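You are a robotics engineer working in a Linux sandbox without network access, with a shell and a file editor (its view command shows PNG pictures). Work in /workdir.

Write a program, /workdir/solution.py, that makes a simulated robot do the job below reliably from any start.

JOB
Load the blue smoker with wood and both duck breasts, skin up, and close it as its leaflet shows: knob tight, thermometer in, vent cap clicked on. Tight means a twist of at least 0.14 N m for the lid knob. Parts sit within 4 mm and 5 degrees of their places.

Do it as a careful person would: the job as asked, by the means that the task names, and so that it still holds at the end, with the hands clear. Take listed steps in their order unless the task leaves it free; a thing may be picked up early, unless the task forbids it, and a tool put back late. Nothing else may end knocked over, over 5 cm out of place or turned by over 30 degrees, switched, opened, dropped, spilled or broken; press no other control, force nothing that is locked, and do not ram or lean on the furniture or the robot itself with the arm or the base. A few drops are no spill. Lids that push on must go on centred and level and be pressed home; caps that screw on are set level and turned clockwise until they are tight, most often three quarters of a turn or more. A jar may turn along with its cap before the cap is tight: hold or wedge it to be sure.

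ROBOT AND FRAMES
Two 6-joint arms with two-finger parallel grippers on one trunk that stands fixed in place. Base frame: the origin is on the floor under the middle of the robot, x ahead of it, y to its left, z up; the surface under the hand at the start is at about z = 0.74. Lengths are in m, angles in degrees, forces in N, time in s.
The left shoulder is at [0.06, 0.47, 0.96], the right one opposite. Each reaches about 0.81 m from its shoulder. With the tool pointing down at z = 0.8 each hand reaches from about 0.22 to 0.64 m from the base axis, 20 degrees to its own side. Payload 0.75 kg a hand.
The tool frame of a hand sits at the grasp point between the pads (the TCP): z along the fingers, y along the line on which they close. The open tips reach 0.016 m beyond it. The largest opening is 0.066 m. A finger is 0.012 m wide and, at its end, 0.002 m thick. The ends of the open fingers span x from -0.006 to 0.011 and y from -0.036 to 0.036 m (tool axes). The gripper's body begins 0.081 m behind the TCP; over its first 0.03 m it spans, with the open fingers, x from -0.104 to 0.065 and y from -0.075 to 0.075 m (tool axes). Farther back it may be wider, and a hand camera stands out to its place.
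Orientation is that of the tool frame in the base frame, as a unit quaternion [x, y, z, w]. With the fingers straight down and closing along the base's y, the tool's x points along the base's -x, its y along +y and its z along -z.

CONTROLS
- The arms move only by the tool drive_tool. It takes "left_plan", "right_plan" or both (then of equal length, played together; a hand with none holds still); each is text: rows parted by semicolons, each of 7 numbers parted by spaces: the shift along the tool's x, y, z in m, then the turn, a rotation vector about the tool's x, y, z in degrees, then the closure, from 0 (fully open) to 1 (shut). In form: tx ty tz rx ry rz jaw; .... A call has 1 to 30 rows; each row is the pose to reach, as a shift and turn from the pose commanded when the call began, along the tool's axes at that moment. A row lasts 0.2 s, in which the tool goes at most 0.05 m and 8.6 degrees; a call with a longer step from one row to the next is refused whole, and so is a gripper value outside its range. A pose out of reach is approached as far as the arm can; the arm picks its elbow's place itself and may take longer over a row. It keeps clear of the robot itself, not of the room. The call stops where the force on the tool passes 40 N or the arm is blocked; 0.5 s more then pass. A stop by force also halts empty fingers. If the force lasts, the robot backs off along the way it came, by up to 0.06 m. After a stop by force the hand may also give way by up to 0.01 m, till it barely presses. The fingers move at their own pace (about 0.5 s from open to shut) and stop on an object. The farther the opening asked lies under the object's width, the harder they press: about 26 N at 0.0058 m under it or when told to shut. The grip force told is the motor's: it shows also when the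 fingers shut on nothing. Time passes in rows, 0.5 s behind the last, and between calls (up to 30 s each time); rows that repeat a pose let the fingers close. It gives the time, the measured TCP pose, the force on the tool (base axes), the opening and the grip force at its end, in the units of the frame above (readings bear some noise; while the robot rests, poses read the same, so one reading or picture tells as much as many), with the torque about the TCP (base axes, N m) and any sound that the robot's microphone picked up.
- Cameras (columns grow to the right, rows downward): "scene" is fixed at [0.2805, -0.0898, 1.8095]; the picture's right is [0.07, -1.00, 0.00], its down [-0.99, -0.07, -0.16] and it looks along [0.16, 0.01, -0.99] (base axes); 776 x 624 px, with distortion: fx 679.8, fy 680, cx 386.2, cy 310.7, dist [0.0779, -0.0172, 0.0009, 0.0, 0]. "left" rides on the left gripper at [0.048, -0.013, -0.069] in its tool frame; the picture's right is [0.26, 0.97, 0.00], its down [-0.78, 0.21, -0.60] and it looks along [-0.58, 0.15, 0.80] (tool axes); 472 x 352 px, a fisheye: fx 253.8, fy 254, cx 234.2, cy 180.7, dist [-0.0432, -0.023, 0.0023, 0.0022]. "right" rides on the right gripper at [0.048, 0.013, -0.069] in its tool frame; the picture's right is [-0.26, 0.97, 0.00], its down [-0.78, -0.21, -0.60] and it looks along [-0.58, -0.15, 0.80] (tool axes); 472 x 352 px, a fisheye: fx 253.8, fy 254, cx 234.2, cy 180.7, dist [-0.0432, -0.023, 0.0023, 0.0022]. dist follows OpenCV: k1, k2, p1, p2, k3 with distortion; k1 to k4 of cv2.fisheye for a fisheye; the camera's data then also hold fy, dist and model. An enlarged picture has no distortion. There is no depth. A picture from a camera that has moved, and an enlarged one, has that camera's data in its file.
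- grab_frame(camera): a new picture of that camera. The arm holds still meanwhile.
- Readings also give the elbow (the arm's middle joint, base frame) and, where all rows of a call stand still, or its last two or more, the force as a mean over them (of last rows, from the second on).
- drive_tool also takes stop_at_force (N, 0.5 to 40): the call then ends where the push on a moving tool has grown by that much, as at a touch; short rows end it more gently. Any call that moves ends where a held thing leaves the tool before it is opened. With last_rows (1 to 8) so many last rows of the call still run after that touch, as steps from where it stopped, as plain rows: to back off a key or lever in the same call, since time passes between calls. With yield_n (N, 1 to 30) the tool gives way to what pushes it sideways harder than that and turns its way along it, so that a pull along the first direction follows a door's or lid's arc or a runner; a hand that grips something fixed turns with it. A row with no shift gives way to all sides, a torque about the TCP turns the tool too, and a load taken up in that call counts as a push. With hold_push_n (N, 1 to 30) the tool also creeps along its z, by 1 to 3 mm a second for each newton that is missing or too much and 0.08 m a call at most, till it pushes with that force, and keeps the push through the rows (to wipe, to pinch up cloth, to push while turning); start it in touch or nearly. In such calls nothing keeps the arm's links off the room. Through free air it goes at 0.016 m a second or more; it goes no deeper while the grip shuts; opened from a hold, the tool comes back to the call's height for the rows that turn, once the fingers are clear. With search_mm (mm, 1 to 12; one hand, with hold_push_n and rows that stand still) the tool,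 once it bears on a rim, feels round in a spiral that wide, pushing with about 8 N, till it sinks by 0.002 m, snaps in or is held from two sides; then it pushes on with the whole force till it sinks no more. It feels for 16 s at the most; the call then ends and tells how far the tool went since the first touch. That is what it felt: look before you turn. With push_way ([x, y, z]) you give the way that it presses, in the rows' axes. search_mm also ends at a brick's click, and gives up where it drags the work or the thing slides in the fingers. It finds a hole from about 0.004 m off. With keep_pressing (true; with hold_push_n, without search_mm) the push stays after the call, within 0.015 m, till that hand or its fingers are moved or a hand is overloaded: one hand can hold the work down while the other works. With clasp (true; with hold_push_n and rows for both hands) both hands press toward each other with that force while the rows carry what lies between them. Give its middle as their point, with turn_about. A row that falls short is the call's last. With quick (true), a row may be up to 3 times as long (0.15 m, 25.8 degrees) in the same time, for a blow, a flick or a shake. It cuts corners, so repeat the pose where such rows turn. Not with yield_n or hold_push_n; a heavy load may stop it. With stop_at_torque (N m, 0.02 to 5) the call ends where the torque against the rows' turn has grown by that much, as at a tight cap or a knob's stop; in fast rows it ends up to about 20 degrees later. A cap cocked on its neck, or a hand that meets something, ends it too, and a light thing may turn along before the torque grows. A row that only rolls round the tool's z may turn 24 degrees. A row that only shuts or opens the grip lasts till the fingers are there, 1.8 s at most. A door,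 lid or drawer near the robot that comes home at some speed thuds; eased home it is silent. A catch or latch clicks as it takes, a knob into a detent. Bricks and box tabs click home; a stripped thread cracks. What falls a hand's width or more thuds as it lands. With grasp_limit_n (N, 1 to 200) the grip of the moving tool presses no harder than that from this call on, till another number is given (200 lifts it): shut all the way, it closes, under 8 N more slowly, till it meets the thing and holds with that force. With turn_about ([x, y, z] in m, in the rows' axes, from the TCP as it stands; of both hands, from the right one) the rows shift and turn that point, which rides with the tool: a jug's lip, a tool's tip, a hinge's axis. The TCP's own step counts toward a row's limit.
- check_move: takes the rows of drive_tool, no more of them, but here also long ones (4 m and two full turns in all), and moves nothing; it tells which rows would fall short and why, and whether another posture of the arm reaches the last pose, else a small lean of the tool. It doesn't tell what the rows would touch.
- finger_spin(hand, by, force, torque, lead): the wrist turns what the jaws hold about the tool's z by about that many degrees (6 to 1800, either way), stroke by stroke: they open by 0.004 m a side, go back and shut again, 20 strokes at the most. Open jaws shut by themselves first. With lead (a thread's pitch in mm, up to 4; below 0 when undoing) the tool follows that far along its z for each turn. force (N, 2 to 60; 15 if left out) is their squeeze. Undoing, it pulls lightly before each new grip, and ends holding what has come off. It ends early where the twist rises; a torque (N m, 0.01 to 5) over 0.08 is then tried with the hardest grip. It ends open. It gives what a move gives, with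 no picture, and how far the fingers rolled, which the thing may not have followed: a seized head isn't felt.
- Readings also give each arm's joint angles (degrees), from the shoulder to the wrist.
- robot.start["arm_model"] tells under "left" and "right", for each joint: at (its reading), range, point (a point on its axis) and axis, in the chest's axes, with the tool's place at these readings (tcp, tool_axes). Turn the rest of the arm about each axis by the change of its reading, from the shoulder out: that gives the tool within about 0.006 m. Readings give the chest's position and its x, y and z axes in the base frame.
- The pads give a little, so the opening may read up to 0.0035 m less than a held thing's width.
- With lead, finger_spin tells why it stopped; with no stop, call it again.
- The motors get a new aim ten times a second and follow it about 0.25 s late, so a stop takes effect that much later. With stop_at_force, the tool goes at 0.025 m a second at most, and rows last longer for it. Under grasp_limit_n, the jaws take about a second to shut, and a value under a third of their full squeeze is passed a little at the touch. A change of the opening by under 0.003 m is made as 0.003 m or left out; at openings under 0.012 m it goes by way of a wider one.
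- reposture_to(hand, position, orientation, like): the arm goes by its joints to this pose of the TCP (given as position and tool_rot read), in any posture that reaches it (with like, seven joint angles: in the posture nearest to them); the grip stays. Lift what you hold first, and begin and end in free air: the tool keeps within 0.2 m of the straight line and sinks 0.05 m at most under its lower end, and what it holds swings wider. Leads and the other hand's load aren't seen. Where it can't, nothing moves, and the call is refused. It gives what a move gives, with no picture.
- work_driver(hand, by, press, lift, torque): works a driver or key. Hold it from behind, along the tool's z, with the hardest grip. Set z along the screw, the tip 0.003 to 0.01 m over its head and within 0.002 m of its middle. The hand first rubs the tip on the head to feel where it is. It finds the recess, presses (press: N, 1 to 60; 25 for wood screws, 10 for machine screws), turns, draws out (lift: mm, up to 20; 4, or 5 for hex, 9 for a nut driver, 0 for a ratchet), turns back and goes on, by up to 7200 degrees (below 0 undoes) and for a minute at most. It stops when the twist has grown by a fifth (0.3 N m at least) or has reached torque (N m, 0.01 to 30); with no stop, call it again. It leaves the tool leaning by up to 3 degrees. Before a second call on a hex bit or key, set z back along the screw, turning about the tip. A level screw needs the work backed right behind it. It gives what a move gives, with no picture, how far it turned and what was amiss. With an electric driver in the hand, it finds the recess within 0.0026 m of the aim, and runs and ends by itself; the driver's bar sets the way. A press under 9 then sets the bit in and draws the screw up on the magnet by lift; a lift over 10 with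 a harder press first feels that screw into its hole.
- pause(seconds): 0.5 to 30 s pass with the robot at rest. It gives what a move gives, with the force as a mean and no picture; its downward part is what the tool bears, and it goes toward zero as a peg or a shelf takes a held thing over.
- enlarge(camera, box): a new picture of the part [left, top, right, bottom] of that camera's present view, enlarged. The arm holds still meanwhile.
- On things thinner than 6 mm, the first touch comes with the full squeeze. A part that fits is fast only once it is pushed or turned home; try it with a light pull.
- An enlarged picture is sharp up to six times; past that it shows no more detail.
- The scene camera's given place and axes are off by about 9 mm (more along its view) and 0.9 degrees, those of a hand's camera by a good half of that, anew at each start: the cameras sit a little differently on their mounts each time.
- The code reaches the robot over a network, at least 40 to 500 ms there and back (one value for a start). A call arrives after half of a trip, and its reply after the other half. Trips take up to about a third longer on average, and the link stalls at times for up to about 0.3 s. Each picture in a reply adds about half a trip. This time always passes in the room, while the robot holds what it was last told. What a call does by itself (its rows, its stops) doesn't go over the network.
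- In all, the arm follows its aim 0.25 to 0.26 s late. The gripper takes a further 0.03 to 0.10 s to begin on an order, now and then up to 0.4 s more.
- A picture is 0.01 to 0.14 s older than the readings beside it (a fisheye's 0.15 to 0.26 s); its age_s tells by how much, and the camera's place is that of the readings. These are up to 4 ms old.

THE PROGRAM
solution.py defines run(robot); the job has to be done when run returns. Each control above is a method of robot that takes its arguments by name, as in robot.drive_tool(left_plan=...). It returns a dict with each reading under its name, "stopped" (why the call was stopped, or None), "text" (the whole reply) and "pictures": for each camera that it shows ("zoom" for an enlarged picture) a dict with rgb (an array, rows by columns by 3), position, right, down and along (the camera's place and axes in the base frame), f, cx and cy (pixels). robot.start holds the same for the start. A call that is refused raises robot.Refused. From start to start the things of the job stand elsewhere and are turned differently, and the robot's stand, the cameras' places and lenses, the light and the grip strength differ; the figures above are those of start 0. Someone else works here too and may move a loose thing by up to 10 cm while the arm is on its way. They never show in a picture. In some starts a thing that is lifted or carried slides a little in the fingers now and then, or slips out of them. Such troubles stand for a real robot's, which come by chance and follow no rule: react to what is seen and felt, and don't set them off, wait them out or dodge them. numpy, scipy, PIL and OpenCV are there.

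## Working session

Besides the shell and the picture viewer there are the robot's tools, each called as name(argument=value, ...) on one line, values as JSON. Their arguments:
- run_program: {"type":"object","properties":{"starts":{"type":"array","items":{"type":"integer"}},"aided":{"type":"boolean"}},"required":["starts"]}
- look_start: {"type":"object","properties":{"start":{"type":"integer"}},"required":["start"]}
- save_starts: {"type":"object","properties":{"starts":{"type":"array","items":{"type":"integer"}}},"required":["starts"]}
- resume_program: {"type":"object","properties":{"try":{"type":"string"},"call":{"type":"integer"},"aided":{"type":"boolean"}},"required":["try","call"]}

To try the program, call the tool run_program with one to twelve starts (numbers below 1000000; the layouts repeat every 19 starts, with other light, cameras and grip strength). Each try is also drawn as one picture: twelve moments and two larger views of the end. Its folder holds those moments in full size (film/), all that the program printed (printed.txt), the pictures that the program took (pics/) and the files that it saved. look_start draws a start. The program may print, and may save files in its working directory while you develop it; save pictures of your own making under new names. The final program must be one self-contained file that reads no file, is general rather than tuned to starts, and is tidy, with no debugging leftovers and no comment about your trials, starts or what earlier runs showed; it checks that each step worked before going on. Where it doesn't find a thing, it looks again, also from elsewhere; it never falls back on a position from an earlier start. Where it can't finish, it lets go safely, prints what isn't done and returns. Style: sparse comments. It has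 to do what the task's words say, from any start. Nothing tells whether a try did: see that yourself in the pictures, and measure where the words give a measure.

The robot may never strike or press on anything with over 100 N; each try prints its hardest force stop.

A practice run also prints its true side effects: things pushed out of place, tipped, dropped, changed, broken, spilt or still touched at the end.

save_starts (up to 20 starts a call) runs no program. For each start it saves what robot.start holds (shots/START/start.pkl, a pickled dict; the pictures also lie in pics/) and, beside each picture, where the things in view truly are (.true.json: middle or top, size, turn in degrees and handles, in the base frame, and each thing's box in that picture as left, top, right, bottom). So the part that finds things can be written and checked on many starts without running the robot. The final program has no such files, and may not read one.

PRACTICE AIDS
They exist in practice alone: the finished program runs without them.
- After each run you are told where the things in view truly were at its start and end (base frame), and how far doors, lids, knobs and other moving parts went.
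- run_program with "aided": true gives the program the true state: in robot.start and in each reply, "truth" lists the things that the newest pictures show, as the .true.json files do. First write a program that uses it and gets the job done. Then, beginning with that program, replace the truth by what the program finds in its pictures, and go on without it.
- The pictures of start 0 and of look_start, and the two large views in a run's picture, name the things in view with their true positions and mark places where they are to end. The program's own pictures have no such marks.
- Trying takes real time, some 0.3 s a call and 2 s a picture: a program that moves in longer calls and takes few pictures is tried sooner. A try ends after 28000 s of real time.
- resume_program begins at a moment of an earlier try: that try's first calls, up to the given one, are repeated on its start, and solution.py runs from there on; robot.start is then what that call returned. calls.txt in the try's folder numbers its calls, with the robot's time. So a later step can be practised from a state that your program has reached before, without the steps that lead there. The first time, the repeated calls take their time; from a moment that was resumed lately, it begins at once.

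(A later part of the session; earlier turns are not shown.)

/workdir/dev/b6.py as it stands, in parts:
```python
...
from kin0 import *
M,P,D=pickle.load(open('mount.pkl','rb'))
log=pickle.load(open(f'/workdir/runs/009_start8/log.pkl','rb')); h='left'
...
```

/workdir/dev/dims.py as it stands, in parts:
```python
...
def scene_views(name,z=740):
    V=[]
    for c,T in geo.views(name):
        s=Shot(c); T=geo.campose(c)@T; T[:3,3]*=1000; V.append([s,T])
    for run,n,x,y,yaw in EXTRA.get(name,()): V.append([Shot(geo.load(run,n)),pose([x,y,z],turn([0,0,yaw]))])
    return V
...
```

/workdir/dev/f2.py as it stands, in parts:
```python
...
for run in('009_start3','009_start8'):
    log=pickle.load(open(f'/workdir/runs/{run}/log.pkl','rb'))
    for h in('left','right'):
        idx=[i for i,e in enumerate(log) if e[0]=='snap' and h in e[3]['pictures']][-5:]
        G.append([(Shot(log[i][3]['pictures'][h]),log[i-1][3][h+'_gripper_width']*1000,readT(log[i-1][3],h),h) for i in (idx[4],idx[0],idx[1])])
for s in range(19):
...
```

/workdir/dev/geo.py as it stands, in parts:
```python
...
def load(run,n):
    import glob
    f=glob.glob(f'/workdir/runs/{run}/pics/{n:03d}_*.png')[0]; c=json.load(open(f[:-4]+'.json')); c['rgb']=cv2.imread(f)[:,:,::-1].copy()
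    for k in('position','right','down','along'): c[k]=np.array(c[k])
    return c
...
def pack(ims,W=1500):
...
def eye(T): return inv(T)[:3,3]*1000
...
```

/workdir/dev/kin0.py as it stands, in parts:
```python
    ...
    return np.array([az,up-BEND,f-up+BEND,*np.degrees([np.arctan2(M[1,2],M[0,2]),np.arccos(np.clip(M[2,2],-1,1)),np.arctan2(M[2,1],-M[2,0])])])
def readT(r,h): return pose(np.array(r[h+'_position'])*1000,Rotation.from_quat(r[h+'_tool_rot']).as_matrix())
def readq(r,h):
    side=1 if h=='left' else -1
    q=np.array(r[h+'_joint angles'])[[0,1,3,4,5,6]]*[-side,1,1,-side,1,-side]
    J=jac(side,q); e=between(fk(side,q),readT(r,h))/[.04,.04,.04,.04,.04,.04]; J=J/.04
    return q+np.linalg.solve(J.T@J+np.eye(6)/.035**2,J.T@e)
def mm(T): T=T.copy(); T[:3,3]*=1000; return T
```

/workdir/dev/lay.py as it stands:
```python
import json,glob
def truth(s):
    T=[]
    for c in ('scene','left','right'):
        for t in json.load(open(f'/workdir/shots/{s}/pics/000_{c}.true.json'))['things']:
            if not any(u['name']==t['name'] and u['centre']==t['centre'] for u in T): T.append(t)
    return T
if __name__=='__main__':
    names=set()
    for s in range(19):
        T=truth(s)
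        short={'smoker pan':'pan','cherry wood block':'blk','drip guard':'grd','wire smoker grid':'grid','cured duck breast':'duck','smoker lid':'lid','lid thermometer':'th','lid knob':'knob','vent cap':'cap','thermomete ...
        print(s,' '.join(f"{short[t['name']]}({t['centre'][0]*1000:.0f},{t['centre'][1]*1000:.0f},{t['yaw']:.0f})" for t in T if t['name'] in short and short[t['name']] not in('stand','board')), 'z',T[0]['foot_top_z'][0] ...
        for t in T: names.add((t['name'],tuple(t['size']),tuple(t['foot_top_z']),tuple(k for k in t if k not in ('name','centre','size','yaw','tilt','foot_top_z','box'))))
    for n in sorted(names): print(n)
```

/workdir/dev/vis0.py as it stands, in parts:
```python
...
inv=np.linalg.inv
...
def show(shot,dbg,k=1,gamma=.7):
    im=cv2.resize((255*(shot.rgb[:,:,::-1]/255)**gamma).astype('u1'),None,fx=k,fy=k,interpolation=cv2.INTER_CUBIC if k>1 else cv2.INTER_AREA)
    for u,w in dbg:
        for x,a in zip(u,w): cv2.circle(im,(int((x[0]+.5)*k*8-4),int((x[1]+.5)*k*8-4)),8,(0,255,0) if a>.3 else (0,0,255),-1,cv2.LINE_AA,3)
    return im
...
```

View /workdir/dev/v.png

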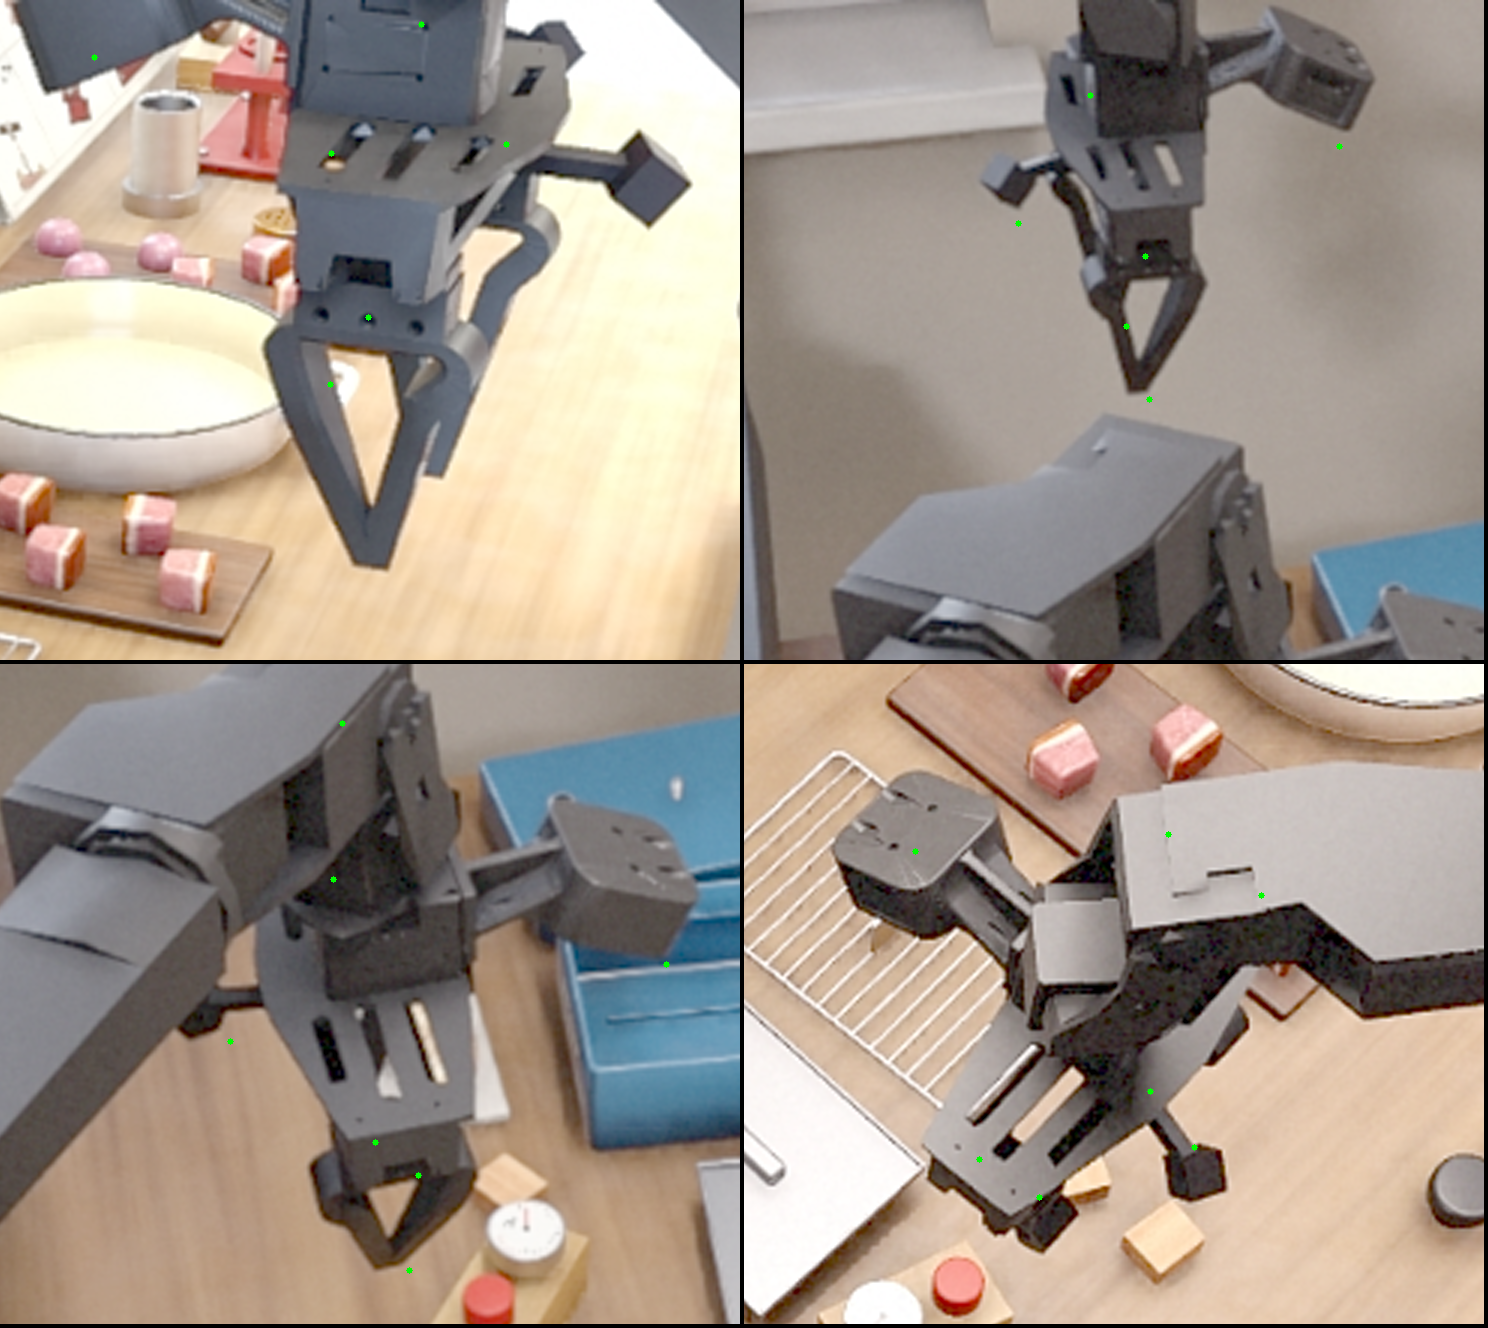

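```bash
mkdir -p /workdir/src; cd /workdir/src; cat > a_geometry.py <<'E'
"""Loads and closes the duck smoker. Lengths are in mm, angles in degrees."""
import itertools

import cv2
import numpy as np
from numpy.linalg import inv, norm
from scipy.spatial import ConvexHull
from scipy.spatial.transform import Rotation

EX, EY, EZ = np.eye(3)
TABLE = 740.0
DOWN = np.diag([-1.0, 1.0, -1.0])


class Trouble(Exception):
    """A step did not work out."""


# ---------------------------------------------------------------- geometry

def turn(vector):
    return cv2.Rodrigues(np.radians(np.asarray(vector, float)))[0]


def turn_of(R):
    return np.degrees(Rotation.from_matrix(R[:3, :3]).as_rotvec())


def ry(angle):
    c, s = np.cos(np.radians(angle)), np.sin(np.radians(angle))
    return np.array([[c, 0, s], [0, 1, 0], [-s, 0, c]])


def rz(angle):
    c, s = np.cos(np.radians(angle)), np.sin(np.radians(angle))
    return np.array([[c, -s, 0], [s, c, 0], [0, 0, 1]])


def wrap(angle, period=360):
    return (angle + period / 2) % period - period / 2


def unit(v):
    return v / (norm(v, axis=-1, keepdims=True) + 1e-12)


def pose(position=(0, 0, 0), R=np.eye(3)):
    T = np.eye(4)
    T[:3, :3], T[:3, 3] = R, position
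    return T


def flat(x, y, yaw, z=TABLE):
    return pose([x, y, z], rz(yaw))


def yaw_of(T):
    return np.degrees(np.arctan2(T[1, 0] - T[0, 1], T[0, 0] + T[1, 1]))


def tilt_of(T):
    return np.degrees(np.arccos(np.clip(T[2, 2], -1, 1)))


def apply(T, points):
    return np.asarray(points, float) @ T[:3, :3].T + T[:3, 3]


def nudge(T, step):
    return pose(T[:3, 3] + step[:3], turn(step[3:]) @ T[:3, :3])


def between(A, B):
    return np.r_[B[:3, 3] - A[:3, 3], turn_of(B[:3, :3] @ A[:3, :3].T)]


def raised(T, height):
    return pose(T[:3, 3] + height * EZ, T[:3, :3])


class Solid:
    """The convex hull of some corners."""

    def __init__(self, corners):
        self.corners = np.array(corners, float)
        self.planes = np.unique(ConvexHull(self.corners).equations.round(4), axis=0)

    def gap(self, points):
        return (points @ self.planes[:, :3].T + self.planes[:, 3]).max(-1)

    def crossing(self, eye, points, grow):
        """Where the rays to the points enter (1 is the point itself); inf if they miss."""
        height = self.planes[:, :3] @ eye + self.planes[:, 3] - grow
        rate = (points - eye) @ self.planes[:, :3].T + 1e-9
        t = -height / rate
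        enter, leave = np.where(rate < 0, t, 0).max(1), np.where(rate > 0, t, np.inf).min(1)
        return np.where(enter < leave, enter, np.inf)


def box(xs, ys, zs):
    return Solid(list(itertools.product(xs, ys, zs)))


def slab(a, b, z0, z1):
    return box((-a, a), (-b, b), (z0, z1))


def drum(r, z0, z1, y=0):
    return Solid([rz(a) @ [r, 0, z] + y * EY for a in range(0, 360, 30) for z in (z0, z1)])

E
cat > b_camera.py <<'E'

# ---------------------------------------------------------------- pictures

def sample(image, pixels, mode=cv2.INTER_LINEAR):
    pixels = pixels.astype("f4")
    return cv2.remap(image, pixels[..., 0], pixels[..., 1], mode, borderMode=cv2.BORDER_CONSTANT)


class Shot:
    """A picture as brightness, blueness and greenness, with its lens and place."""

    def __init__(self, data):
        self.lens = data
        u, _, v = np.linalg.svd(np.c_[data["right"], data["down"], data["along"]])
        self.T = pose(np.array(data["position"]) * 1000, u @ v)
        self.size = np.array(data["rgb"].shape[1::-1])
        r, g, b = np.moveaxis(cv2.GaussianBlur(data["rgb"].astype("f4"), (0, 0), 0.7), 2, 0)
        total = r + g + b + 30
        self.tones = np.dstack([np.log(total) / 2, 1.5 * (b - r) / total, (2 * g - r - b) / total])
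        self.free = np.pad(np.ones(self.size[::-1] - 6, "u1"), 3)
        self.fisheye = data.get("model") == "fisheye"
        if self.fisheye:
            y, x = np.mgrid[:self.size[1], :self.size[0]]
            self.free[np.hypot(x - data["cx"], y - data["cy"]) > 0.915 * data["f"]] = 0

    def project(self, points):
        lens = self.lens
        x, y, z = np.moveaxis((np.asarray(points, float) - self.T[:3, 3]) @ self.T[:3, :3], -1, 0)
        if self.fisheye:
            r = np.hypot(x, y) + 1e-9
            t, k = np.arctan2(r, z), lens["dist"]
            q = np.minimum(t * t, 2)
            gain = t * (1 + q * (k[0] + q * (k[1] + q * (k[2] + q * k[3])))) / r
            a, b = x * gain, y * gain
        else:
            a, b = x / np.maximum(z, 1), y / np.maximum(z, 1)
            if "dist" in lens:
                q, k = np.minimum(a * a + b * b, 2), lens["dist"]
                gain = 1 + q * (k[0] + q * (k[1] + q * k[4]))
                a, b = (a * gain + 2 * k[2] * a * b + k[3] * (q + 2 * a * a),
                        b * gain + k[2] * (q + 2 * b * b) + 2 * k[3] * a * b)
        return np.stack([lens["f"] * a + lens["cx"], lens.get("fy", lens["f"]) * b + lens["cy"]], -1)

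    def hide(self, T, solid, margin):
        """Masks the pixels that a solid covers, with a margin in mm."""
        corners = apply(T, solid.corners)
        cloud = (corners[:, None] + corners[None]).reshape(-1, 3) / 2
        depth = (cloud - self.T[:3, 3]) @ self.T[:3, 2]
        if (depth > 5).sum() < 3:
            return
        hull = cv2.convexHull(np.clip(self.project(cloud[depth > 5]), -5000, 5000).astype("i4"))
        reach = margin * self.lens["f"] / max(60, norm(corners.mean(0) - self.T[:3, 3]))
        cv2.fillConvexPoly(self.free, hull, 0)
        cv2.polylines(self.free, [hull], True, 0, int(2 * reach) + 1)


def fit_edges(shot, edges_at, T0, spread, rounds=3):
    """Fits a model's edges to a picture, starting from T0 with the covariance spread.

    Returns the step from T0, its information matrix, and the share and number of edge points matched.
    """
    rng = np.random.default_rng(0)
    root = np.linalg.cholesky(spread + 1e-8 * np.eye(6))
    z, doubt = np.zeros(6), np.eye(6) * 1.5
    for stage in range(rounds + 2):
        T = nudge(T0, root @ z)
        edges = edges_at(T)
        points = apply(T, edges[:, :3])
        u = shot.project(points)
        seen = sample(shot.free, np.r_[u, [[0, 0]]][None], cv2.INTER_NEAREST)[0, :-1] > 0
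        if seen.sum() < 8:
            return np.zeros(6), np.zeros((6, 6)), 0.0, 0
        edges, points, u = edges[seen], points[seen], u[seen]
        tangent = unit(shot.project(points + 0.1 * edges[:, 3:6] @ T[:3, :3].T) - u)
        normal = np.c_[-tangent[:, 1], tangent[:, 0]]
        normal *= np.sign(((shot.project(points + 0.1 * edges[:, 6:9] @ T[:3, :3].T) - u) * normal).sum(1))[:, None]
        J = np.stack([((shot.project(apply(nudge(T, d / 100), edges[:, :3])) - u) * normal).sum(1) * 100
                      for d in np.eye(6)], 1)
        A, weight, index = J @ root, edges[:, 12], np.arange(len(u))
        searching = stage < rounds
        pitch = max(0.5, np.sqrt(np.mean(((A @ doubt) * A).sum(1))) / 8) if searching else 0.5
        half = 28 if searching else 10
        offsets = np.arange(-half - 2, half + 3) * pitch
        lines = u[:, None] + normal[:, None] * offsets[:, None]
        profile = sample(cv2.GaussianBlur(shot.tones, (0, 0), min(pitch, 12)) if pitch > 0.8 else shot.tones, lines)
        slope, cue = profile[:, 4:] - profile[:, :-4], edges[:, None, 9:12]
        free = sample(shot.free, lines, cv2.INTER_NEAREST)
        free, size = free[:, 4:] * free[:, :-4], norm(slope, axis=2)
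        response = np.where(cue.any(2), np.maximum((slope * cue).sum(2), 0) + 0.15 * size, size) * free
        if searching:
            score = np.where(free > 0, response / (response + 0.15), 0.15) * weight[:, None]
            score = cv2.GaussianBlur(score.astype("f4"), (7, 1), 1.2, sigmaY=0.01)
            crowd = rng.standard_normal((3000, 6)) @ np.linalg.cholesky(doubt).T
            for _ in range(5):
                bins = np.clip(np.rint(crowd @ A.T / pitch).astype(int) + half, 0, 2 * half)
                merit = score[index, bins].sum(1) / weight.sum() - 0.004 * ((crowd + z) ** 2).sum(1)
                best = crowd[np.argsort(-merit)[:60]]
                scatter = np.linalg.cholesky(np.cov(best.T) * 0.3 + doubt * 1e-5)
                crowd = np.r_[best, best[rng.integers(0, 60, 900)] + rng.standard_normal((900, 6)) @ scatter.T]
            z = z + best[0]
            doubt = inv(inv(doubt) + A.T @ A / len(A) * 6 / max(2 * pitch, 1.2) ** 2)
            continue
        k = np.clip((response * np.exp(-0.08 * offsets[2:-2] ** 2)).argmax(1), 1, 2 * half - 1)
        for _ in range(2):
            rises = [response[index, k + s] > response[index, k] for s in (1, -1)]
            k = np.clip(k + rises[0] - rises[1], 1, 2 * half - 1)
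        left, peak, right = (response[index, k + s] for s in (-1, 0, 1))
        shift = (k - half + np.clip((right - left) / (4 * peak - 2 * left - 2 * right + 1e-6), -1, 1)) * pitch
        trust, step = weight * peak ** 2 / (peak ** 2 + 0.04 ** 2), np.zeros(6)
        slack = max(0.7, 0.25 * shot.lens["f"] / norm(T[:3, 3] - shot.T[:3, 3]))
        for _ in range(8):
            miss = (shift - A @ step) / slack
            w = trust / (1 + miss ** 2) ** 2 / (2 * slack) ** 2
            step = np.linalg.solve(A.T @ (A * w[:, None]) + np.eye(6), A.T @ (w * shift) - z)
        z = z + step
    matched = trust * (abs(miss) < 1.7)
    DBG.append((shot, u + normal * (A @ step)[:, None], matched / weight))  # DEV
    return root @ z, J.T @ (J * w[:, None]), matched.sum() / weight.sum(), int((matched > weight / 2).sum())

E
cat > 0_dev.py <<'E'
E
cd ../dev; cat > c1.py <<'E'
from dims import *
import geo
ims=[]
for name in('lid knob','lid thermometer','cherry wood block','cured duck breast'):
    V=scene_views(name); print(name,len(V))
    for s,T in V[:4 if name!='cherry wood block' else 3]:
        u=s.project(apply(T,[0,0,15])); im=show(s,[],1,.7); w=190 if name!='cured duck breast' else 250
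        c=np.clip(s.size/2,w,s.size-w).astype(int); ims.append(im[max(0,c[1]-170):c[1]+170,c[0]-w+5:c[0]+w-5][:,:370 if w<200 else 490])
pack(ims[:14])
E
python3 c1.py
```

```text
lid knob 6
lid thermometer 4
cherry wood block 12
cured duck breast 12
```

View /workdir/dev/v.png

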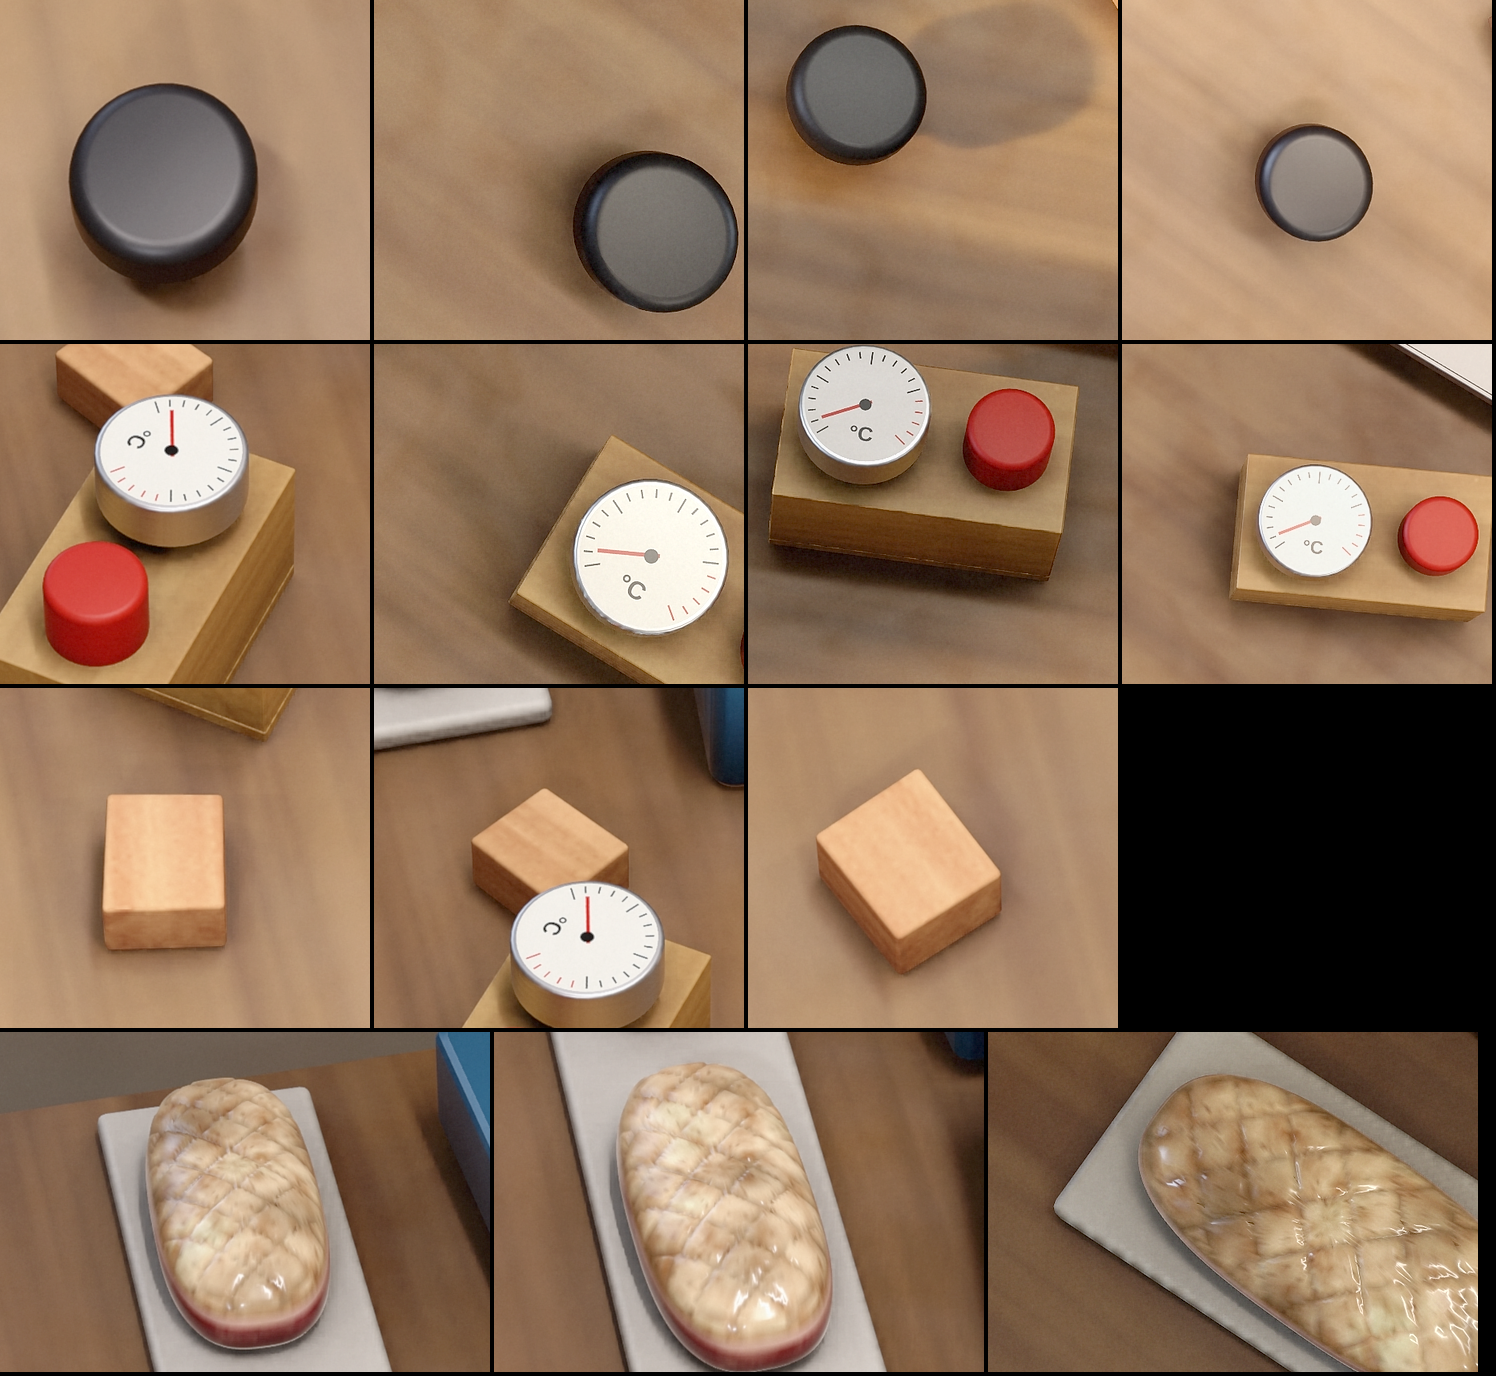

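```bash
cd /workdir/src; cat > c_models.py <<'E'

# ---------------------------------------------------------------- shapes of the things
# A thing's frame is at the middle of its foot. An edge row holds a point, its tangent, the way
# inward, the change of tone expected on going inward (or zeros) and a weight.

WOOD, BLUE, STEEL, BLACK = (0, -0.26, 0), (0, 0.44, 0.06), (0, 0, 0), (-0.45, 0, 0)
WHITE, RED, SKIN = (0.15, -0.03, 0), (-0.1, -0.74, -0.5), (0.05, -0.25, -0.05)
ANY, DARKER, LIGHTER = (0, 0, 0), (-1, 0, 0), (1, 0, 0)


def edge_rows(points, tangents, inward, cue, weight):
    parts = (tangents, inward, cue)
    return np.c_[points, np.hstack([np.broadcast_to(p, points.shape) for p in parts]), np.full(len(points), weight)]


def line(a, b, inward, cue=ANY, weight=1.0, count=20):
    return edge_rows(np.linspace(a, b, count), unit(np.subtract(b, a)), inward, cue, weight)


def ring(centre, radius, cue, weight=1.0, count=24):
    out = np.array([rz(a)[:, 0] for a in np.arange(count) * 360 / count])
    return edge_rows(centre + radius * out, np.cross(EZ, out), -out, cue, weight)


def rectangle(a, b, z, cue=ANY, weight=1.0, count=20):
    sides = ((EX, a, b), (-EX, a, b), (EY, b, a), (-EY, b, a))
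    return np.vstack([line(d * far + z * EZ - np.cross(EZ, d) * (half - 5),
                           d * far + z * EZ + np.cross(EZ, d) * (half - 5), -d, cue, weight, count)
                      for d, far, half in sides])


class Outline:
    """The rim, and the sharp edges inside it, of a convex shape as seen from a point."""

    def __init__(self, corners, tone, count, weight=1.0, creases=0.0):
        hull = ConvexHull(corners)
        self.tone, self.count, self.weight, self.creases = tone, count, weight, creases
        self.middle, self.planes = hull.points[hull.vertices].mean(0), hull.equations
        face, slot = np.nonzero(hull.neighbors > np.arange(len(hull.neighbors))[:, None])
        self.faces = face, hull.neighbors[face, slot]
        self.ends = [hull.points[hull.simplices[face, (slot + k) % 3]] for k in (1, 2)]
        self.sharp = (self.planes[self.faces[0], :3] * self.planes[self.faces[1], :3]).sum(1) < 0.5

    def edges(self, eye):
        front = self.planes[:, :3] @ eye + self.planes[:, 3] > 0
        one, other = front[self.faces[0]], front[self.faces[1]]
        rim = one != other
        use = rim | (one & other & self.sharp & (self.creases > 0))
        a, b, rim = self.ends[0][use], self.ends[1][use], rim[use]
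        if not len(a):
            return np.zeros((0, 13))
        length = norm(unit(a - eye) - unit(b - eye), axis=1)
        total = np.cumsum(length)
        at = (np.arange(self.count) + 0.5) / self.count * total[-1]
        k = np.searchsorted(total, at)
        points = b[k] + (a[k] - b[k]) * ((total[k] - at) / length[k])[:, None]
        rows = edge_rows(points, unit(b[k] - a[k]), unit(self.middle - points), ANY, self.weight)
        rows[rim[k], 9:12] = np.nan
        rows[~rim[k], 12] *= self.creases
        return rows


def lathe(profile, y=0):
    return np.array([rz(a) @ [r, 0, z] + y * EY for a in range(0, 360, 9) for r, z in profile])


def stack(levels, corner=0.0):
    """Corners of rounded rectangles given as half length, half width and height."""
    return np.array([np.r_[np.sign(rz(a)[:2, 0]) * [x - corner, y - corner], z] + corner * rz(a)[:, 0]
                     for a in np.add.outer([0, 90, 180, 270], [1, 45, 89]).ravel() for x, y, z in levels])


def breast(profile, power=2.6):
    t = np.radians(np.arange(0, 360, 7.5))
    x, y = (np.sign(v) * abs(v) ** (2 / power) for v in (np.cos(t), np.sin(t)))
    return np.vstack([np.c_[x * a, y * b, np.full(len(t), z)] for a, b, z in profile])


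class Kind:
    def __init__(self, size, tone, solids, outlines, marks=()):
        self.size, self.tone, self.solids, self.outlines = np.array(size, float), tone, solids, outlines
        self.marks = np.vstack([np.zeros((0, 13)), *marks])


def grid_wires():
    wires = [Outline(stack([(56, 1, 1.6), (56, 0.1, 0.8), (56, 0.1, 3), (56, 1, 2.4)]) + 12.1 * k * EY, STEEL, 8, 0.3)
             for k in range(-7, 8) if k]
    rod = lathe([(1.6, -1), (1.6, 1)])[::3]
    for half, far, order in ((56, 97, [2, 0, 1]), (90, 62, [0, 2, 1])):
        wires += [Outline((rod * [1, 1, half])[:, order] + np.array([s * far, 1.6, 0])[order], STEEL, 36)
                  for s in (-1, 1)]
    return wires


PAN_WALLS = [box((s * 65, s * 68), (-103, 103), (0, 62)) for s in (-1, 1)] + \
            [box((-68, 68), (s * 100, s * 103), (0, 62)) for s in (-1, 1)]
COLLAR, GROMMET = -70.1, 83.2
KINDS = {
    "pan": Kind((136, 206, 62), BLUE, PAN_WALLS + [slab(66, 101, 0, 3)],
                [Outline(stack([(66.7, 101.7, 3.5), (68, 103, 61.5)]), BLUE, 120, creases=0.01)],
                [rectangle(64.4, 99.4, 61.7, weight=0.5)]),
    "lid": Kind((136, 206, 52), BLUE,
                [slab(67, 102, 7, 39.5), drum(3, 40, 52), drum(8, 40, 52, COLLAR), drum(8, 40, 48, GROMMET)],
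                [Outline(stack([(68, 103, 7), (68, 103, 38), (66, 101, 40)], 2), BLUE, 120),
                 Outline(lathe([(8, 40), (8, 47), (7, 48)], GROMMET), BLACK, 24),
                 Outline(lathe([(8, 40), (8, 52)], COLLAR), STEEL, 20, 0.6),
                 Outline(lathe([(3, 40), (3, 52)]), STEEL, 12, 0.6)],
                [ring([0, COLLAR, 52], 5.3, DARKER, 0.6, 16)]),
    "guard": Kind((112, 188, 37), STEEL, [slab(55, 93, 0, 27), slab(6, 50, 26, 37)],
                  [Outline(stack([(56, 94, 26), (56, 94, 30.5)]), STEEL, 120),
                   Outline(stack([(6, 50, 26.5), (6, 50, 35), (4, 48, 37)]), STEEL, 40, 0.7)]),
    "grid": Kind((127, 197, 30), STEEL, [slab(62, 97, 0, 1), slab(20, 1.5, 2, 30)],
                 grid_wires() + [Outline(stack([(20, 1.5, 3), (20, 1.5, 30)]), STEEL, 30, 0.7, 1)]),
    "block": Kind((32, 28, 17), WOOD, [slab(16, 14, 0, 17)],
                  [Outline(stack([(15.8, 13.8, 0.3), (15.8, 13.8, 16.7)]), WOOD, 72, creases=1)]),
    "duck": Kind((112, 50, 26), SKIN, [Solid(breast([(55, 24, 0), (55, 24, 14), (35, 13, 25)])[::3])],
                 [Outline(breast([(53, 22.5, 0), (56, 25, 4), (56, 25, 13), (52, 22, 20), (42, 16, 24), (25, 8, 26)]),
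                          SKIN, 80)]),
    "knob": Kind((36, 36, 28), BLACK, [drum(17.5, 14, 27.5), drum(9, 0, 14)],
                 [Outline(lathe([(15, 14), (17.2, 15), (18, 17), (18, 25), (17.2, 27), (15, 28)]), BLACK, 60)]),
    "cap": Kind((24, 24, 17), RED, [drum(12, 0, 17)],
                [Outline(lathe([(12, 0), (12, 15), (11.4, 16.4), (10, 17)]), RED, 50)]),
    "thermometer": Kind((36, 36, 53), STEEL, [drum(18, 40, 52.5), drum(2, 0, 40)],
                        [Outline(lathe([(17, 40), (18, 41), (18, 52), (17, 53)]), STEEL, 50, 0.7)],
                        [ring([0, 0, 53], 16.6, LIGHTER, count=36), ring([0, 0, 53.3], 1.7, DARKER, count=10)]),
    "stand": Kind((80, 44, 40), WOOD, [slab(40, 22, 0, 40)],
                  [Outline(stack([(40, 22, 0), (40, 22, 40)]), WOOD, 110, creases=1)]),
    "board": Kind((280, 66, 8), WHITE, [slab(140, 33, 0, 8)],
                  [Outline(stack([(140, 33, 0.5), (140, 33, 7.5)], 2), WHITE, 140)]),
}

TIP = np.array([2.7, 0, 16])
HAND_BODY = [box((-25, 38), (-75, 75), (-108, -81)), box((-104, -30), (-23, 23), (-140, -92)),
             box((-30, 32), (-32, 32), (-215, -100))]


def finger_solids(width):
    """The two fingers, each as a blade and a knuckle, in the tool frame."""
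    blade = [(-2.1, 0, 16), (7.5, 0, 16), (-2.1, 2.2, 16), (7.5, 2.2, 16),
             (-26, 6, -50), (21, 6, -50), (-26, 30, -50), (21, 30, -50)]
    knuckle = [(x, y, z) for x, z in ((18, -35), (30, -47), (28, -60), (20, -81), (-22, -81), (-27, -50))
               for y in (6, 26 if z > -55 else 38)]
    return [Solid((np.array(part) + width / 2 * EY) * [1, s, 1]) for part in (blade, knuckle) for s in (-1, 1)]


def finger_edges(width):
    rows = []
    for s in (-1, 1):
        y, out = s * (width / 2 + 0.12), s * EY
        inner, outer = np.array([-0.36, s * 0.1, -1]), np.array([0.2, s * 0.43, -1])
        rows += [line([-1, y, 16.1], [5, y, 16.1], out - EZ, DARKER, count=8),
                 line([-2.1, y, 16] + 3 * inner, [-2.1, y, 16] + 50 * inner, out, DARKER, count=24),
                 line([7.5, y + s * 2.15, 16] + 2 * outer, [7.5, y + s * 2.15, 16] + 30 * outer, -EX, DARKER)]
    return np.vstack(rows)


def visible_edges(kind, T, eye, others):
    """The edges of a thing at T that the eye can see; others lists (kind, pose) of the things around."""
    local = apply(inv(T), eye)
    parts = [outline.edges(local) for outline in kind.outlines]
    tones = np.vstack([np.tile(o.tone, (len(p), 1)) for o, p in zip(kind.outlines, parts)] + [kind.marks[:, :3]])
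    rows = np.vstack(parts + [kind.marks])
    behind, nearest = np.tile(np.array(WOOD), (len(rows), 1)), np.full(len(rows), np.inf)
    clear = np.ones(len(rows), bool)
    for other, place in [(kind, T)] + others:
        into = inv(place) @ T
        start, points = apply(into, local), apply(into, rows[:, :3])
        slack = 3 / norm(points - start, axis=1)
        for solid in other.solids:
            t = solid.crossing(start, points, -0.8 if place is T else 0.3)
            clear &= t > 1 - slack
            behind[t < nearest], nearest = other.tone, np.minimum(t, nearest)
    contrast = tones - behind
    rim = np.isnan(rows[:, 9])
    rows[rim, 9:12] = (unit(contrast) * (norm(contrast, axis=1, keepdims=True) > 0.2))[rim]
    return rows[clear]

E
cat > d_belief.py <<'E'

# ---------------------------------------------------------------- arm geometry

UPPER, BEND, FORE, HAND = 305.85, 11.227, 300.0, 199.7


def chain(side, q):
    """The tool's pose, and a point on and the direction of each joint's axis."""
    waist = rz(q[0])
    forearm = waist @ ry(q[1] + q[2])
    rolled = forearm @ rz(q[3])
    tool = rolled @ ry(q[4]) @ rz(q[5])
    shoulder = np.array([60, 470 * side, 960.0])
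    elbow = shoulder + UPPER * (waist @ ry(q[1] + BEND))[:, 2]
    wrist = elbow + FORE * forearm[:, 2]
    return (pose(wrist + HAND * tool[:, 2], tool), np.array([shoulder, shoulder, elbow, wrist, wrist, wrist]),
            np.array([EZ, waist[:, 1], waist[:, 1], forearm[:, 2], rolled[:, 1], tool[:, 2]]))


def fk(side, q):
    return chain(side, q)[0]


def jacobian(side, q):
    T, points, axes = chain(side, q)
    return np.r_[np.radians(np.cross(axes, T[:3, 3] - points).T), axes.T]


def ik(side, T):
    w = T[:3, 3] - HAND * T[:3, 2] - [60, 470 * side, 960]
    cosine = (w @ w - UPPER ** 2 - FORE ** 2) / (2 * UPPER * FORE)
    if abs(cosine) >= 1:
        return None
    bend = np.arccos(cosine)
    upper = np.arctan2(np.hypot(w[0], w[1]), w[2]) - np.arctan2(FORE * np.sin(bend), UPPER + FORE * cosine)
    waist, upper, bend = np.degrees([np.arctan2(w[1], w[0]), upper, bend])
    M = (rz(waist) @ ry(upper + bend)).T @ T[:3, :3]
    wrist = [np.arctan2(M[1, 2], M[0, 2]), np.arccos(np.clip(M[2, 2], -1, 1)), np.arctan2(M[2, 1], -M[2, 0])]
    return np.r_[waist, upper - BEND, bend + BEND, np.degrees(wrist)]


def joint_loads(side, q):
    """How much of the arm's weight each joint bears, about 1 at full stretch."""
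    outward = fk(side, q)[:3, 2] @ rz(q[0])[:, 0]
    upper, fore = np.sin(np.radians([q[1] + BEND, q[1] + q[2]]))
    return np.array([0, 0.6 * upper + 0.4 * fore + 0.1 * outward, fore + 0.25 * outward, 0, outward, 0])


# ---------------------------------------------------------------- estimation

class Belief:
    """An extended Kalman filter over named vectors and poses."""

    def __init__(self):
        self.value, self.slots, self.cov = {}, {}, np.zeros((0, 0))

    def __getitem__(self, name):
        return self.value[name]

    def moved(self, name, step):
        value = self.value[name]
        return nudge(value, step) if value.ndim == 2 else value + step

    def put(self, name, value, sd):
        """Sets a block afresh, independent of all others."""
        if name not in self.slots:
            self.slots[name] = np.arange(len(sd)) + len(self.cov)
            self.cov = np.pad(self.cov, (0, len(sd)))
        slot = self.slots[name]
        self.value[name] = value
        self.cov[slot], self.cov[:, slot] = 0, 0
        self.cov[slot, slot] = np.square(sd)

    def blur(self, name, sd):
        self.cov[self.slots[name], self.slots[name]] += np.square(sd)

    def fade(self, name, keep, sd):
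        slot = self.slots[name]
        self.value[name] = self.value[name] * keep
        self.cov[slot] *= keep
        self.cov[:, slot] *= keep
        self.blur(name, np.sqrt(1 - keep ** 2) * np.array(sd))

    def slope(self, function, names):
        """A pose that depends on the named blocks, and its derivative."""
        T, H = function(), np.zeros((6, len(self.cov)))
        for name in set(names):
            saved = self.value[name]
            for column, step in zip(self.slots[name], np.eye(len(self.slots[name])) * 1e-3):
                self.value[name] = self.moved(name, step)
                H[:, column] = between(T, function()) * 1e3
                self.value[name] = saved
        return T, H

    def derive(self, name, function, names, sd):
        """Replaces a pose by a function of the present state."""
        T, H = self.slope(function, names)
        slot, cross = self.slots[name], H @ self.cov
        self.cov[slot], self.cov[:, slot] = cross, cross.T
        self.cov[np.ix_(slot, slot)] = cross @ H.T + np.diag(np.square(sd))
        self.value[name] = T

    def absorb(self, H, spread, step, information):
        """Takes in a step that was fitted with spread as its prior."""
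        gain = self.cov @ H.T
        change = gain @ np.linalg.solve(spread, step)
        self.cov = self.cov - gain @ np.linalg.solve(information @ spread + np.eye(len(step)), information) @ gain.T
        self.cov = (self.cov + self.cov.T) / 2
        self.value = {name: self.moved(name, change[slot]) for name, slot in self.slots.items()}

    def measure(self, H, miss, sd):
        spread = H @ self.cov @ H.T + np.diag(np.square(sd))
        self.absorb(H, spread, miss, np.eye(len(miss)) * 1e6)

E
cat > ../dev/lib.py <<'E'
import glob,pickle,sys,json
DBG=[]
for _f in sorted(glob.glob('/workdir/src/[a-y]_*.py')): exec(compile(open(_f).read(),_f,'exec'))
np.set_printoptions(precision=2,suppress=True,linewidth=170)
NAMES={'smoker pan':'pan','cherry wood block':'block','drip guard':'guard','wire smoker grid':'grid','cured duck breast':'duck','smoker lid':'lid','lid thermometer':'thermometer','lid knob':'knob','vent cap':'cap','thermometer stand':'stand','narrow meat board':'board'}
def tpose(t): return flat(t['centre'][0]*1000,t['centre'][1]*1000,t['yaw'],t['foot_top_z'][0]*1000)
def readT(r,h): return pose(np.array(r[h+'_position'])*1000,Rotation.from_quat(r[h+'_tool_rot']).as_matrix())
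def readq(r,h):
    side=1 if h=='left' else -1
    q=np.array(r[h+'_joint angles'])[[0,1,3,4,5,6]]*[-side,1,1,-side,1,-side]
    J=jacobian(side,q)/.04; e=between(fk(side,q),readT(r,h))/.04
    return q+np.linalg.solve(J.T@J+np.eye(6)/.035**2,J.T@e)
def show(shot,dbg=(),k=1,gamma=.65,mask=False,crop=0):
    im=(255*(shot.lens['rgb'][:,:,::-1]/255)**gamma).astype('u1')
    if mask: im[shot.free==0]=im[shot.free==0]//2+np.array([60,0,60],'u1')
    im=cv2.resize(im,None,fx=k,fy=k,interpolation=cv2.INTER_CUBIC if k>1 else cv2.INTER_AREA); U=[]
    for s,u,w in dbg:
        if s is not shot: continue
        U.append(u)
        for x,a in zip(u,w): cv2.circle(im,(int((x[0]+.5)*k*8-4),int((x[1]+.5)*k*8-4)),8,(0,255,0) if a>.3 else (0,0,255),-1,cv2.LINE_AA,3)
    if crop and U:
        U=np.vstack(U)*k; lo=np.maximum(0,U.min(0)-crop).astype(int); hi=(U.max(0)+crop).astype(int); im=im[lo[1]:hi[1],lo[0]:hi[0]]
    return im
def pack(ims,W=1500,out='/workdir/dev/v.png'):
    rows=[];cur=[]
    for i in ims:
        if cur and sum(x.shape[1]+4 for x in cur)+i.shape[1]>W: rows.append(cur);cur=[]
        cur.append(i)
    rows.append(cur); o=[]
    for r in rows:
        H=max(x.shape[0] for x in r); o.append(np.hstack([np.pad(x,((0,H+4-x.shape[0]),(0,4),(0,0))) for x in r]))
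    W=max(m.shape[1] for m in o); cv2.imwrite(out,np.vstack([np.pad(m,((0,0),(0,W-m.shape[1]),(0,0))) for m in o]))
def label(im,t):
    im=np.ascontiguousarray(im); cv2.putText(im,t,(3,13),0,.45,(0,0,0),3); cv2.putText(im,t,(3,13),0,.45,(0,255,255),1); return im
E
rm 0_dev.py; cd ../dev; cat > c2.py <<'E'
from lib import *
from lay import truth
import time
run=sys.argv[1]; st=int(run.split('start')[1]); log=pickle.load(open(f'/workdir/runs/{run}/log.pkl','rb'))
M0=pickle.load(open('mount.pkl','rb'))[0]
B=Belief(); K={}
for t in truth(st):
    if t['name'] in NAMES:
        n=NAMES[t['name']]; n2=n+str(sum(k.startswith(n) for k in K)); K[n2]=KINDS[n]; B.put(n2,tpose(t),[.4,.4,.2,.1,.1,.4])
B.put('scene',np.eye(4),[7,7,10,.7,.7,.7])
def look(shot,cam,names,what,extra=.25):
    out=[]
    for n in what:
        shot.T=cam(); T0=shot.T
        T,H=B.slope(lambda:T0@inv(cam())@B[n],names+[n]); S=H@B.cov@H.T+np.diag([extra,extra,extra,.1,.1,.1])**2
        oth=[(K[m],B[m]) for m in K if m!=n]
        d,I,share,cnt=fit_edges(shot,lambda X:visible_edges(K[n],X,T0[:3,3],oth),T,S,4 if S[3,3]>2 else 2)
        if share>.4 and cnt>25: B.absorb(H,S,d,I); out.append((n,inv(T0)@nudge(T,d),T0,I,share,cnt))
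        else: out.append((n,None,T0,I,share,cnt))
    return out
ims=[]
for e in log:
    if e[0]=='zoom':
        s=Shot(e[3]['pictures']['zoom']); T=s.T; o=look(s,lambda:pose(T[:3,3]+B['scene'][:3,3],B['scene'][:3,:3]@T[:3,:3]),['scene'],[NAMES[e[4]['name']]+'0']); print(o[0][0],o[0][4:],between(np.eye(4),B['scene']))
data={}
for h,side in(('left',1),('right',-1)):
    B.put('dq',np.zeros(6),[1.5,1.5,1.5,2,2,2]); B.put('off',np.eye(4),[4,4,4,2,2,2]); B.put('loc',np.zeros(6),[1]*6); data[h]=[]; mount=None; t0=time.time()
    S=[(e,log[i-1]) for i,e in enumerate(log) if e[0]=='snap' and h in e[3]['pictures']][:26]
    for e,prev in S:
        r=prev[3]; q=readq(r,h); w=r[h+'_gripper_width']*1000; s=Shot(e[3]['pictures'][h])
        if mount is None:
            s.T=M0[h]; d,I,sh,c=fit_edges(s,lambda T:finger_edges(w),np.eye(4),np.diag([4,4,4,.35,.35,.35])**2,4); mount=inv(nudge(np.eye(4),d))@M0[h]; print(h,'mount',between(M0[h],mount),sh)
        s.T=mount
        for f in finger_solids(w): s.hide(np.eye(4),f,1.2)
        B.put('loc',np.zeros(6),[2.5,2.5,2.5,1,1,1])
        tool=lambda:nudge(fk(side,q+B['dq'])@B['off'],B['loc'])
        near=sorted(['pan0','lid0','guard0','board0','grid0'],key=lambda n:(n=='grid0',n=='board0',-(unit(B[n][:3,3]-tool()[:3,3])@tool()[:3,:3]@unit(np.array([-.2,0,.9])))))
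        o=look(s,lambda:tool()@mount,['dq','off','loc'],near)
        T,H=B.slope(tool,['dq','off','loc']); C=H@B.cov@H.T
        data[h].append((q,T,C,e[2],prev[4])); 
        if len(data[h]) in(1,2,10): ims.append(show(s,DBG,1,mask=True)); print([(x[0],round(x[4],2),x[5]) for x in o],between(fk(side,q),T),np.sqrt(np.diag(C)))
    print(time.time()-t0)
pickle.dump(data,open(f'cal_{st}.pkl','wb')); pack(ims)
E
python3 c2.py 009_start8 & python3 c2.py 009_start3 >/tmp/o3; wait; cat /tmp/o3
```

```text
pan0 (np.float64(0.6885880509775123), 116) [ 4.19 -1.75 -0.57 -0.35 -0.41 -0.17]
guard0 (np.float64(0.6767353476829825), 113) [ 1.13  4.74 -1.52 -0.69 -0.57 -0.25]
grid0 (np.float64(0.43000876228109), 108) [ 1.98  5.48 -1.   -0.58 -0.53 -0.56]
lid0 (np.float64(0.535148056808027), 103) [ 2.59  4.98  0.33 -0.6  -0.45 -0.45]
left mount [ 1.93  2.84 -1.34  0.03  0.06 -0.18] 0.8698178531633685
[('lid0', np.float64(0.63), 120), ('pan0', np.float64(0.38), 46), ('guard0', np.float64(0.69), 51), ('board0', np.float64(0.94), 63), ('grid0', np.float64(0.28), 50)] [-2.35 -3.11  2.15  0.46 -2.77 -3.07] [1.29 0.89 1.07 0.17 0.31 0.18]
[('guard0', np.float64(0.55), 54), ('pan0', np.float64(0.7), 84), ('lid0', 0.0, 0), ('board0', np.float64(0.79), 31), ('grid0', np.float64(0.38), 92)] [-1.57 -7.14  4.95 -0.16 -2.37 -2.94] [0.8  0.93 0.94 0.25 0.26 0.17]
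[('lid0', np.float64(0.88), 125), ('pan0', np.float64(0.47), 39), ('guard0', 0.0, 0), ('board0', np.float64(0.97), 99), ('grid0', 0.0, 0)] [-0.85 -6.52  3.86  0.34 -1.39 -3.31] [0.83 1.18 0.57 0.33 0.22 0.16]
8.380503416061401
right mount [-0.59 -1.18  3.57  0.28 -0.06 -0.04] 0.9732044737808837
[('guard0', np.float64(0.86), 112), ('pan0', np.float64(0.37), 43), ('lid0', np.float64(0.71), 48), ('board0', 0.0, 0), ('grid0', np.float64(0.64), 145)] [-1.81 -2.98 -0.33  1.36  1.79 -0.06] [1.03 0.55 0.88 0.12 0.36 0.13]
[('pan0', np.float64(0.59), 103), ('lid0', np.float64(0.77), 50), ('guard0', np.float64(0.79), 73), ('board0', np.float64(0.98), 13), ('grid0', np.float64(0.56), 41)] [ 2.17 -6.07 -0.52  0.49  2.34 -0.48] [0.4  0.45 0.47 0.11 0.19 0.12]
[('guard0', np.float64(0.82), 107), ('pan0', np.float64(0.65), 10), ('lid0', 0.0, 0), ('board0', 0.0, 0), ('grid0', np.float64(0.57), 150)] [-2.56 -0.93 -1.12  0.97  1.85  0.34] [1.32 0.79 0.59 0.24 0.4  0.17]
8.663383960723877
pan0 (np.float64(0.6704693667622935), 103) [  9.31  -3.51 -20.68  -0.43   0.07  -0.91]
guard0 (np.float64(0.5479099854597106), 83) [  5.32  -1.47 -21.95  -0.59  -0.13  -0.82]
grid0 (np.float64(0.516784621767882), 162) [  6.73   1.46 -21.23  -0.67  -0.07  -1.03]
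lid0 (np.float64(0.5902660111600028), 113) [  7.71   0.85 -19.39  -0.62   0.02  -1.  ]
left mount [-3.42  4.83  0.83 -0.12 -0.21  0.15] 0.948441004777018
[('lid0', np.float64(0.7), 119), ('pan0', np.float64(0.73), 85), ('guard0', np.float64(0.48), 12), ('board0', np.float64(0.76), 51), ('grid0', np.float64(0.04), 0)] [-1.1  -0.95 -1.08  3.59 -1.27 -5.52] [0.91 1.16 1.15 0.32 0.27 0.23]
[('pan0', np.float64(0.67), 105), ('guard0', np.float64(0.63), 60), ('lid0', np.float64(0.98), 49), ('board0', np.float64(0.36), 17), ('grid0', np.float64(0.13), 34)] [-4.06  0.07 -1.36  3.15 -2.27 -5.37] [1.25 0.64 1.37 0.19 0.36 0.15]
[('pan0', np.float64(0.6), 115), ('guard0', np.float64(0.68), 40), ('lid0', np.float64(0.79), 45), ('board0', np.float64(0.57), 13), ('grid0', np.float64(0.23), 28)] [-1.5  -2.03 -2.22  3.21 -1.9  -5.52] [0.97 0.48 0.75 0.19 0.35 0.14]
8.709066390991211
right mount [ 5.05  3.72 -2.34  0.24 -0.04 -0.27] 0.9908216927782738
[('pan0', np.float64(0.69), 122), ('lid0', np.float64(0.62), 82), ('guard0', np.float64(0.27), 5), ('board0', np.float64(0.86), 47), ('grid0', 0.0, 0)] [-4.57  9.59  2.41 -0.8  -4.73  2.78] [0.9  0.61 0.86 0.16 0.22 0.16]
[('guard0', np.float64(0.86), 125), ('pan0', np.float64(0.91), 86), ('lid0', np.float64(0.61), 31), ('board0', np.float64(0.26), 6), ('grid0', np.float64(0.75), 170)] [-4.7   4.49  4.16 -1.15 -4.04  3.62] [0.78 0.75 1.13 0.13 0.27 0.17]
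[('guard0', np.float64(0.89), 137), ('pan0', np.float64(0.87), 85), ('lid0', np.float64(0.64), 12), ('board0', np.float64(0.48), 33), ('grid0', np.float64(0.76), 159)] [-4.28  4.27  4.09 -1.08 -4.1   3.49] [0.84 0.69 0.86 0.16 0.22 0.13]
8.757448434829712
```

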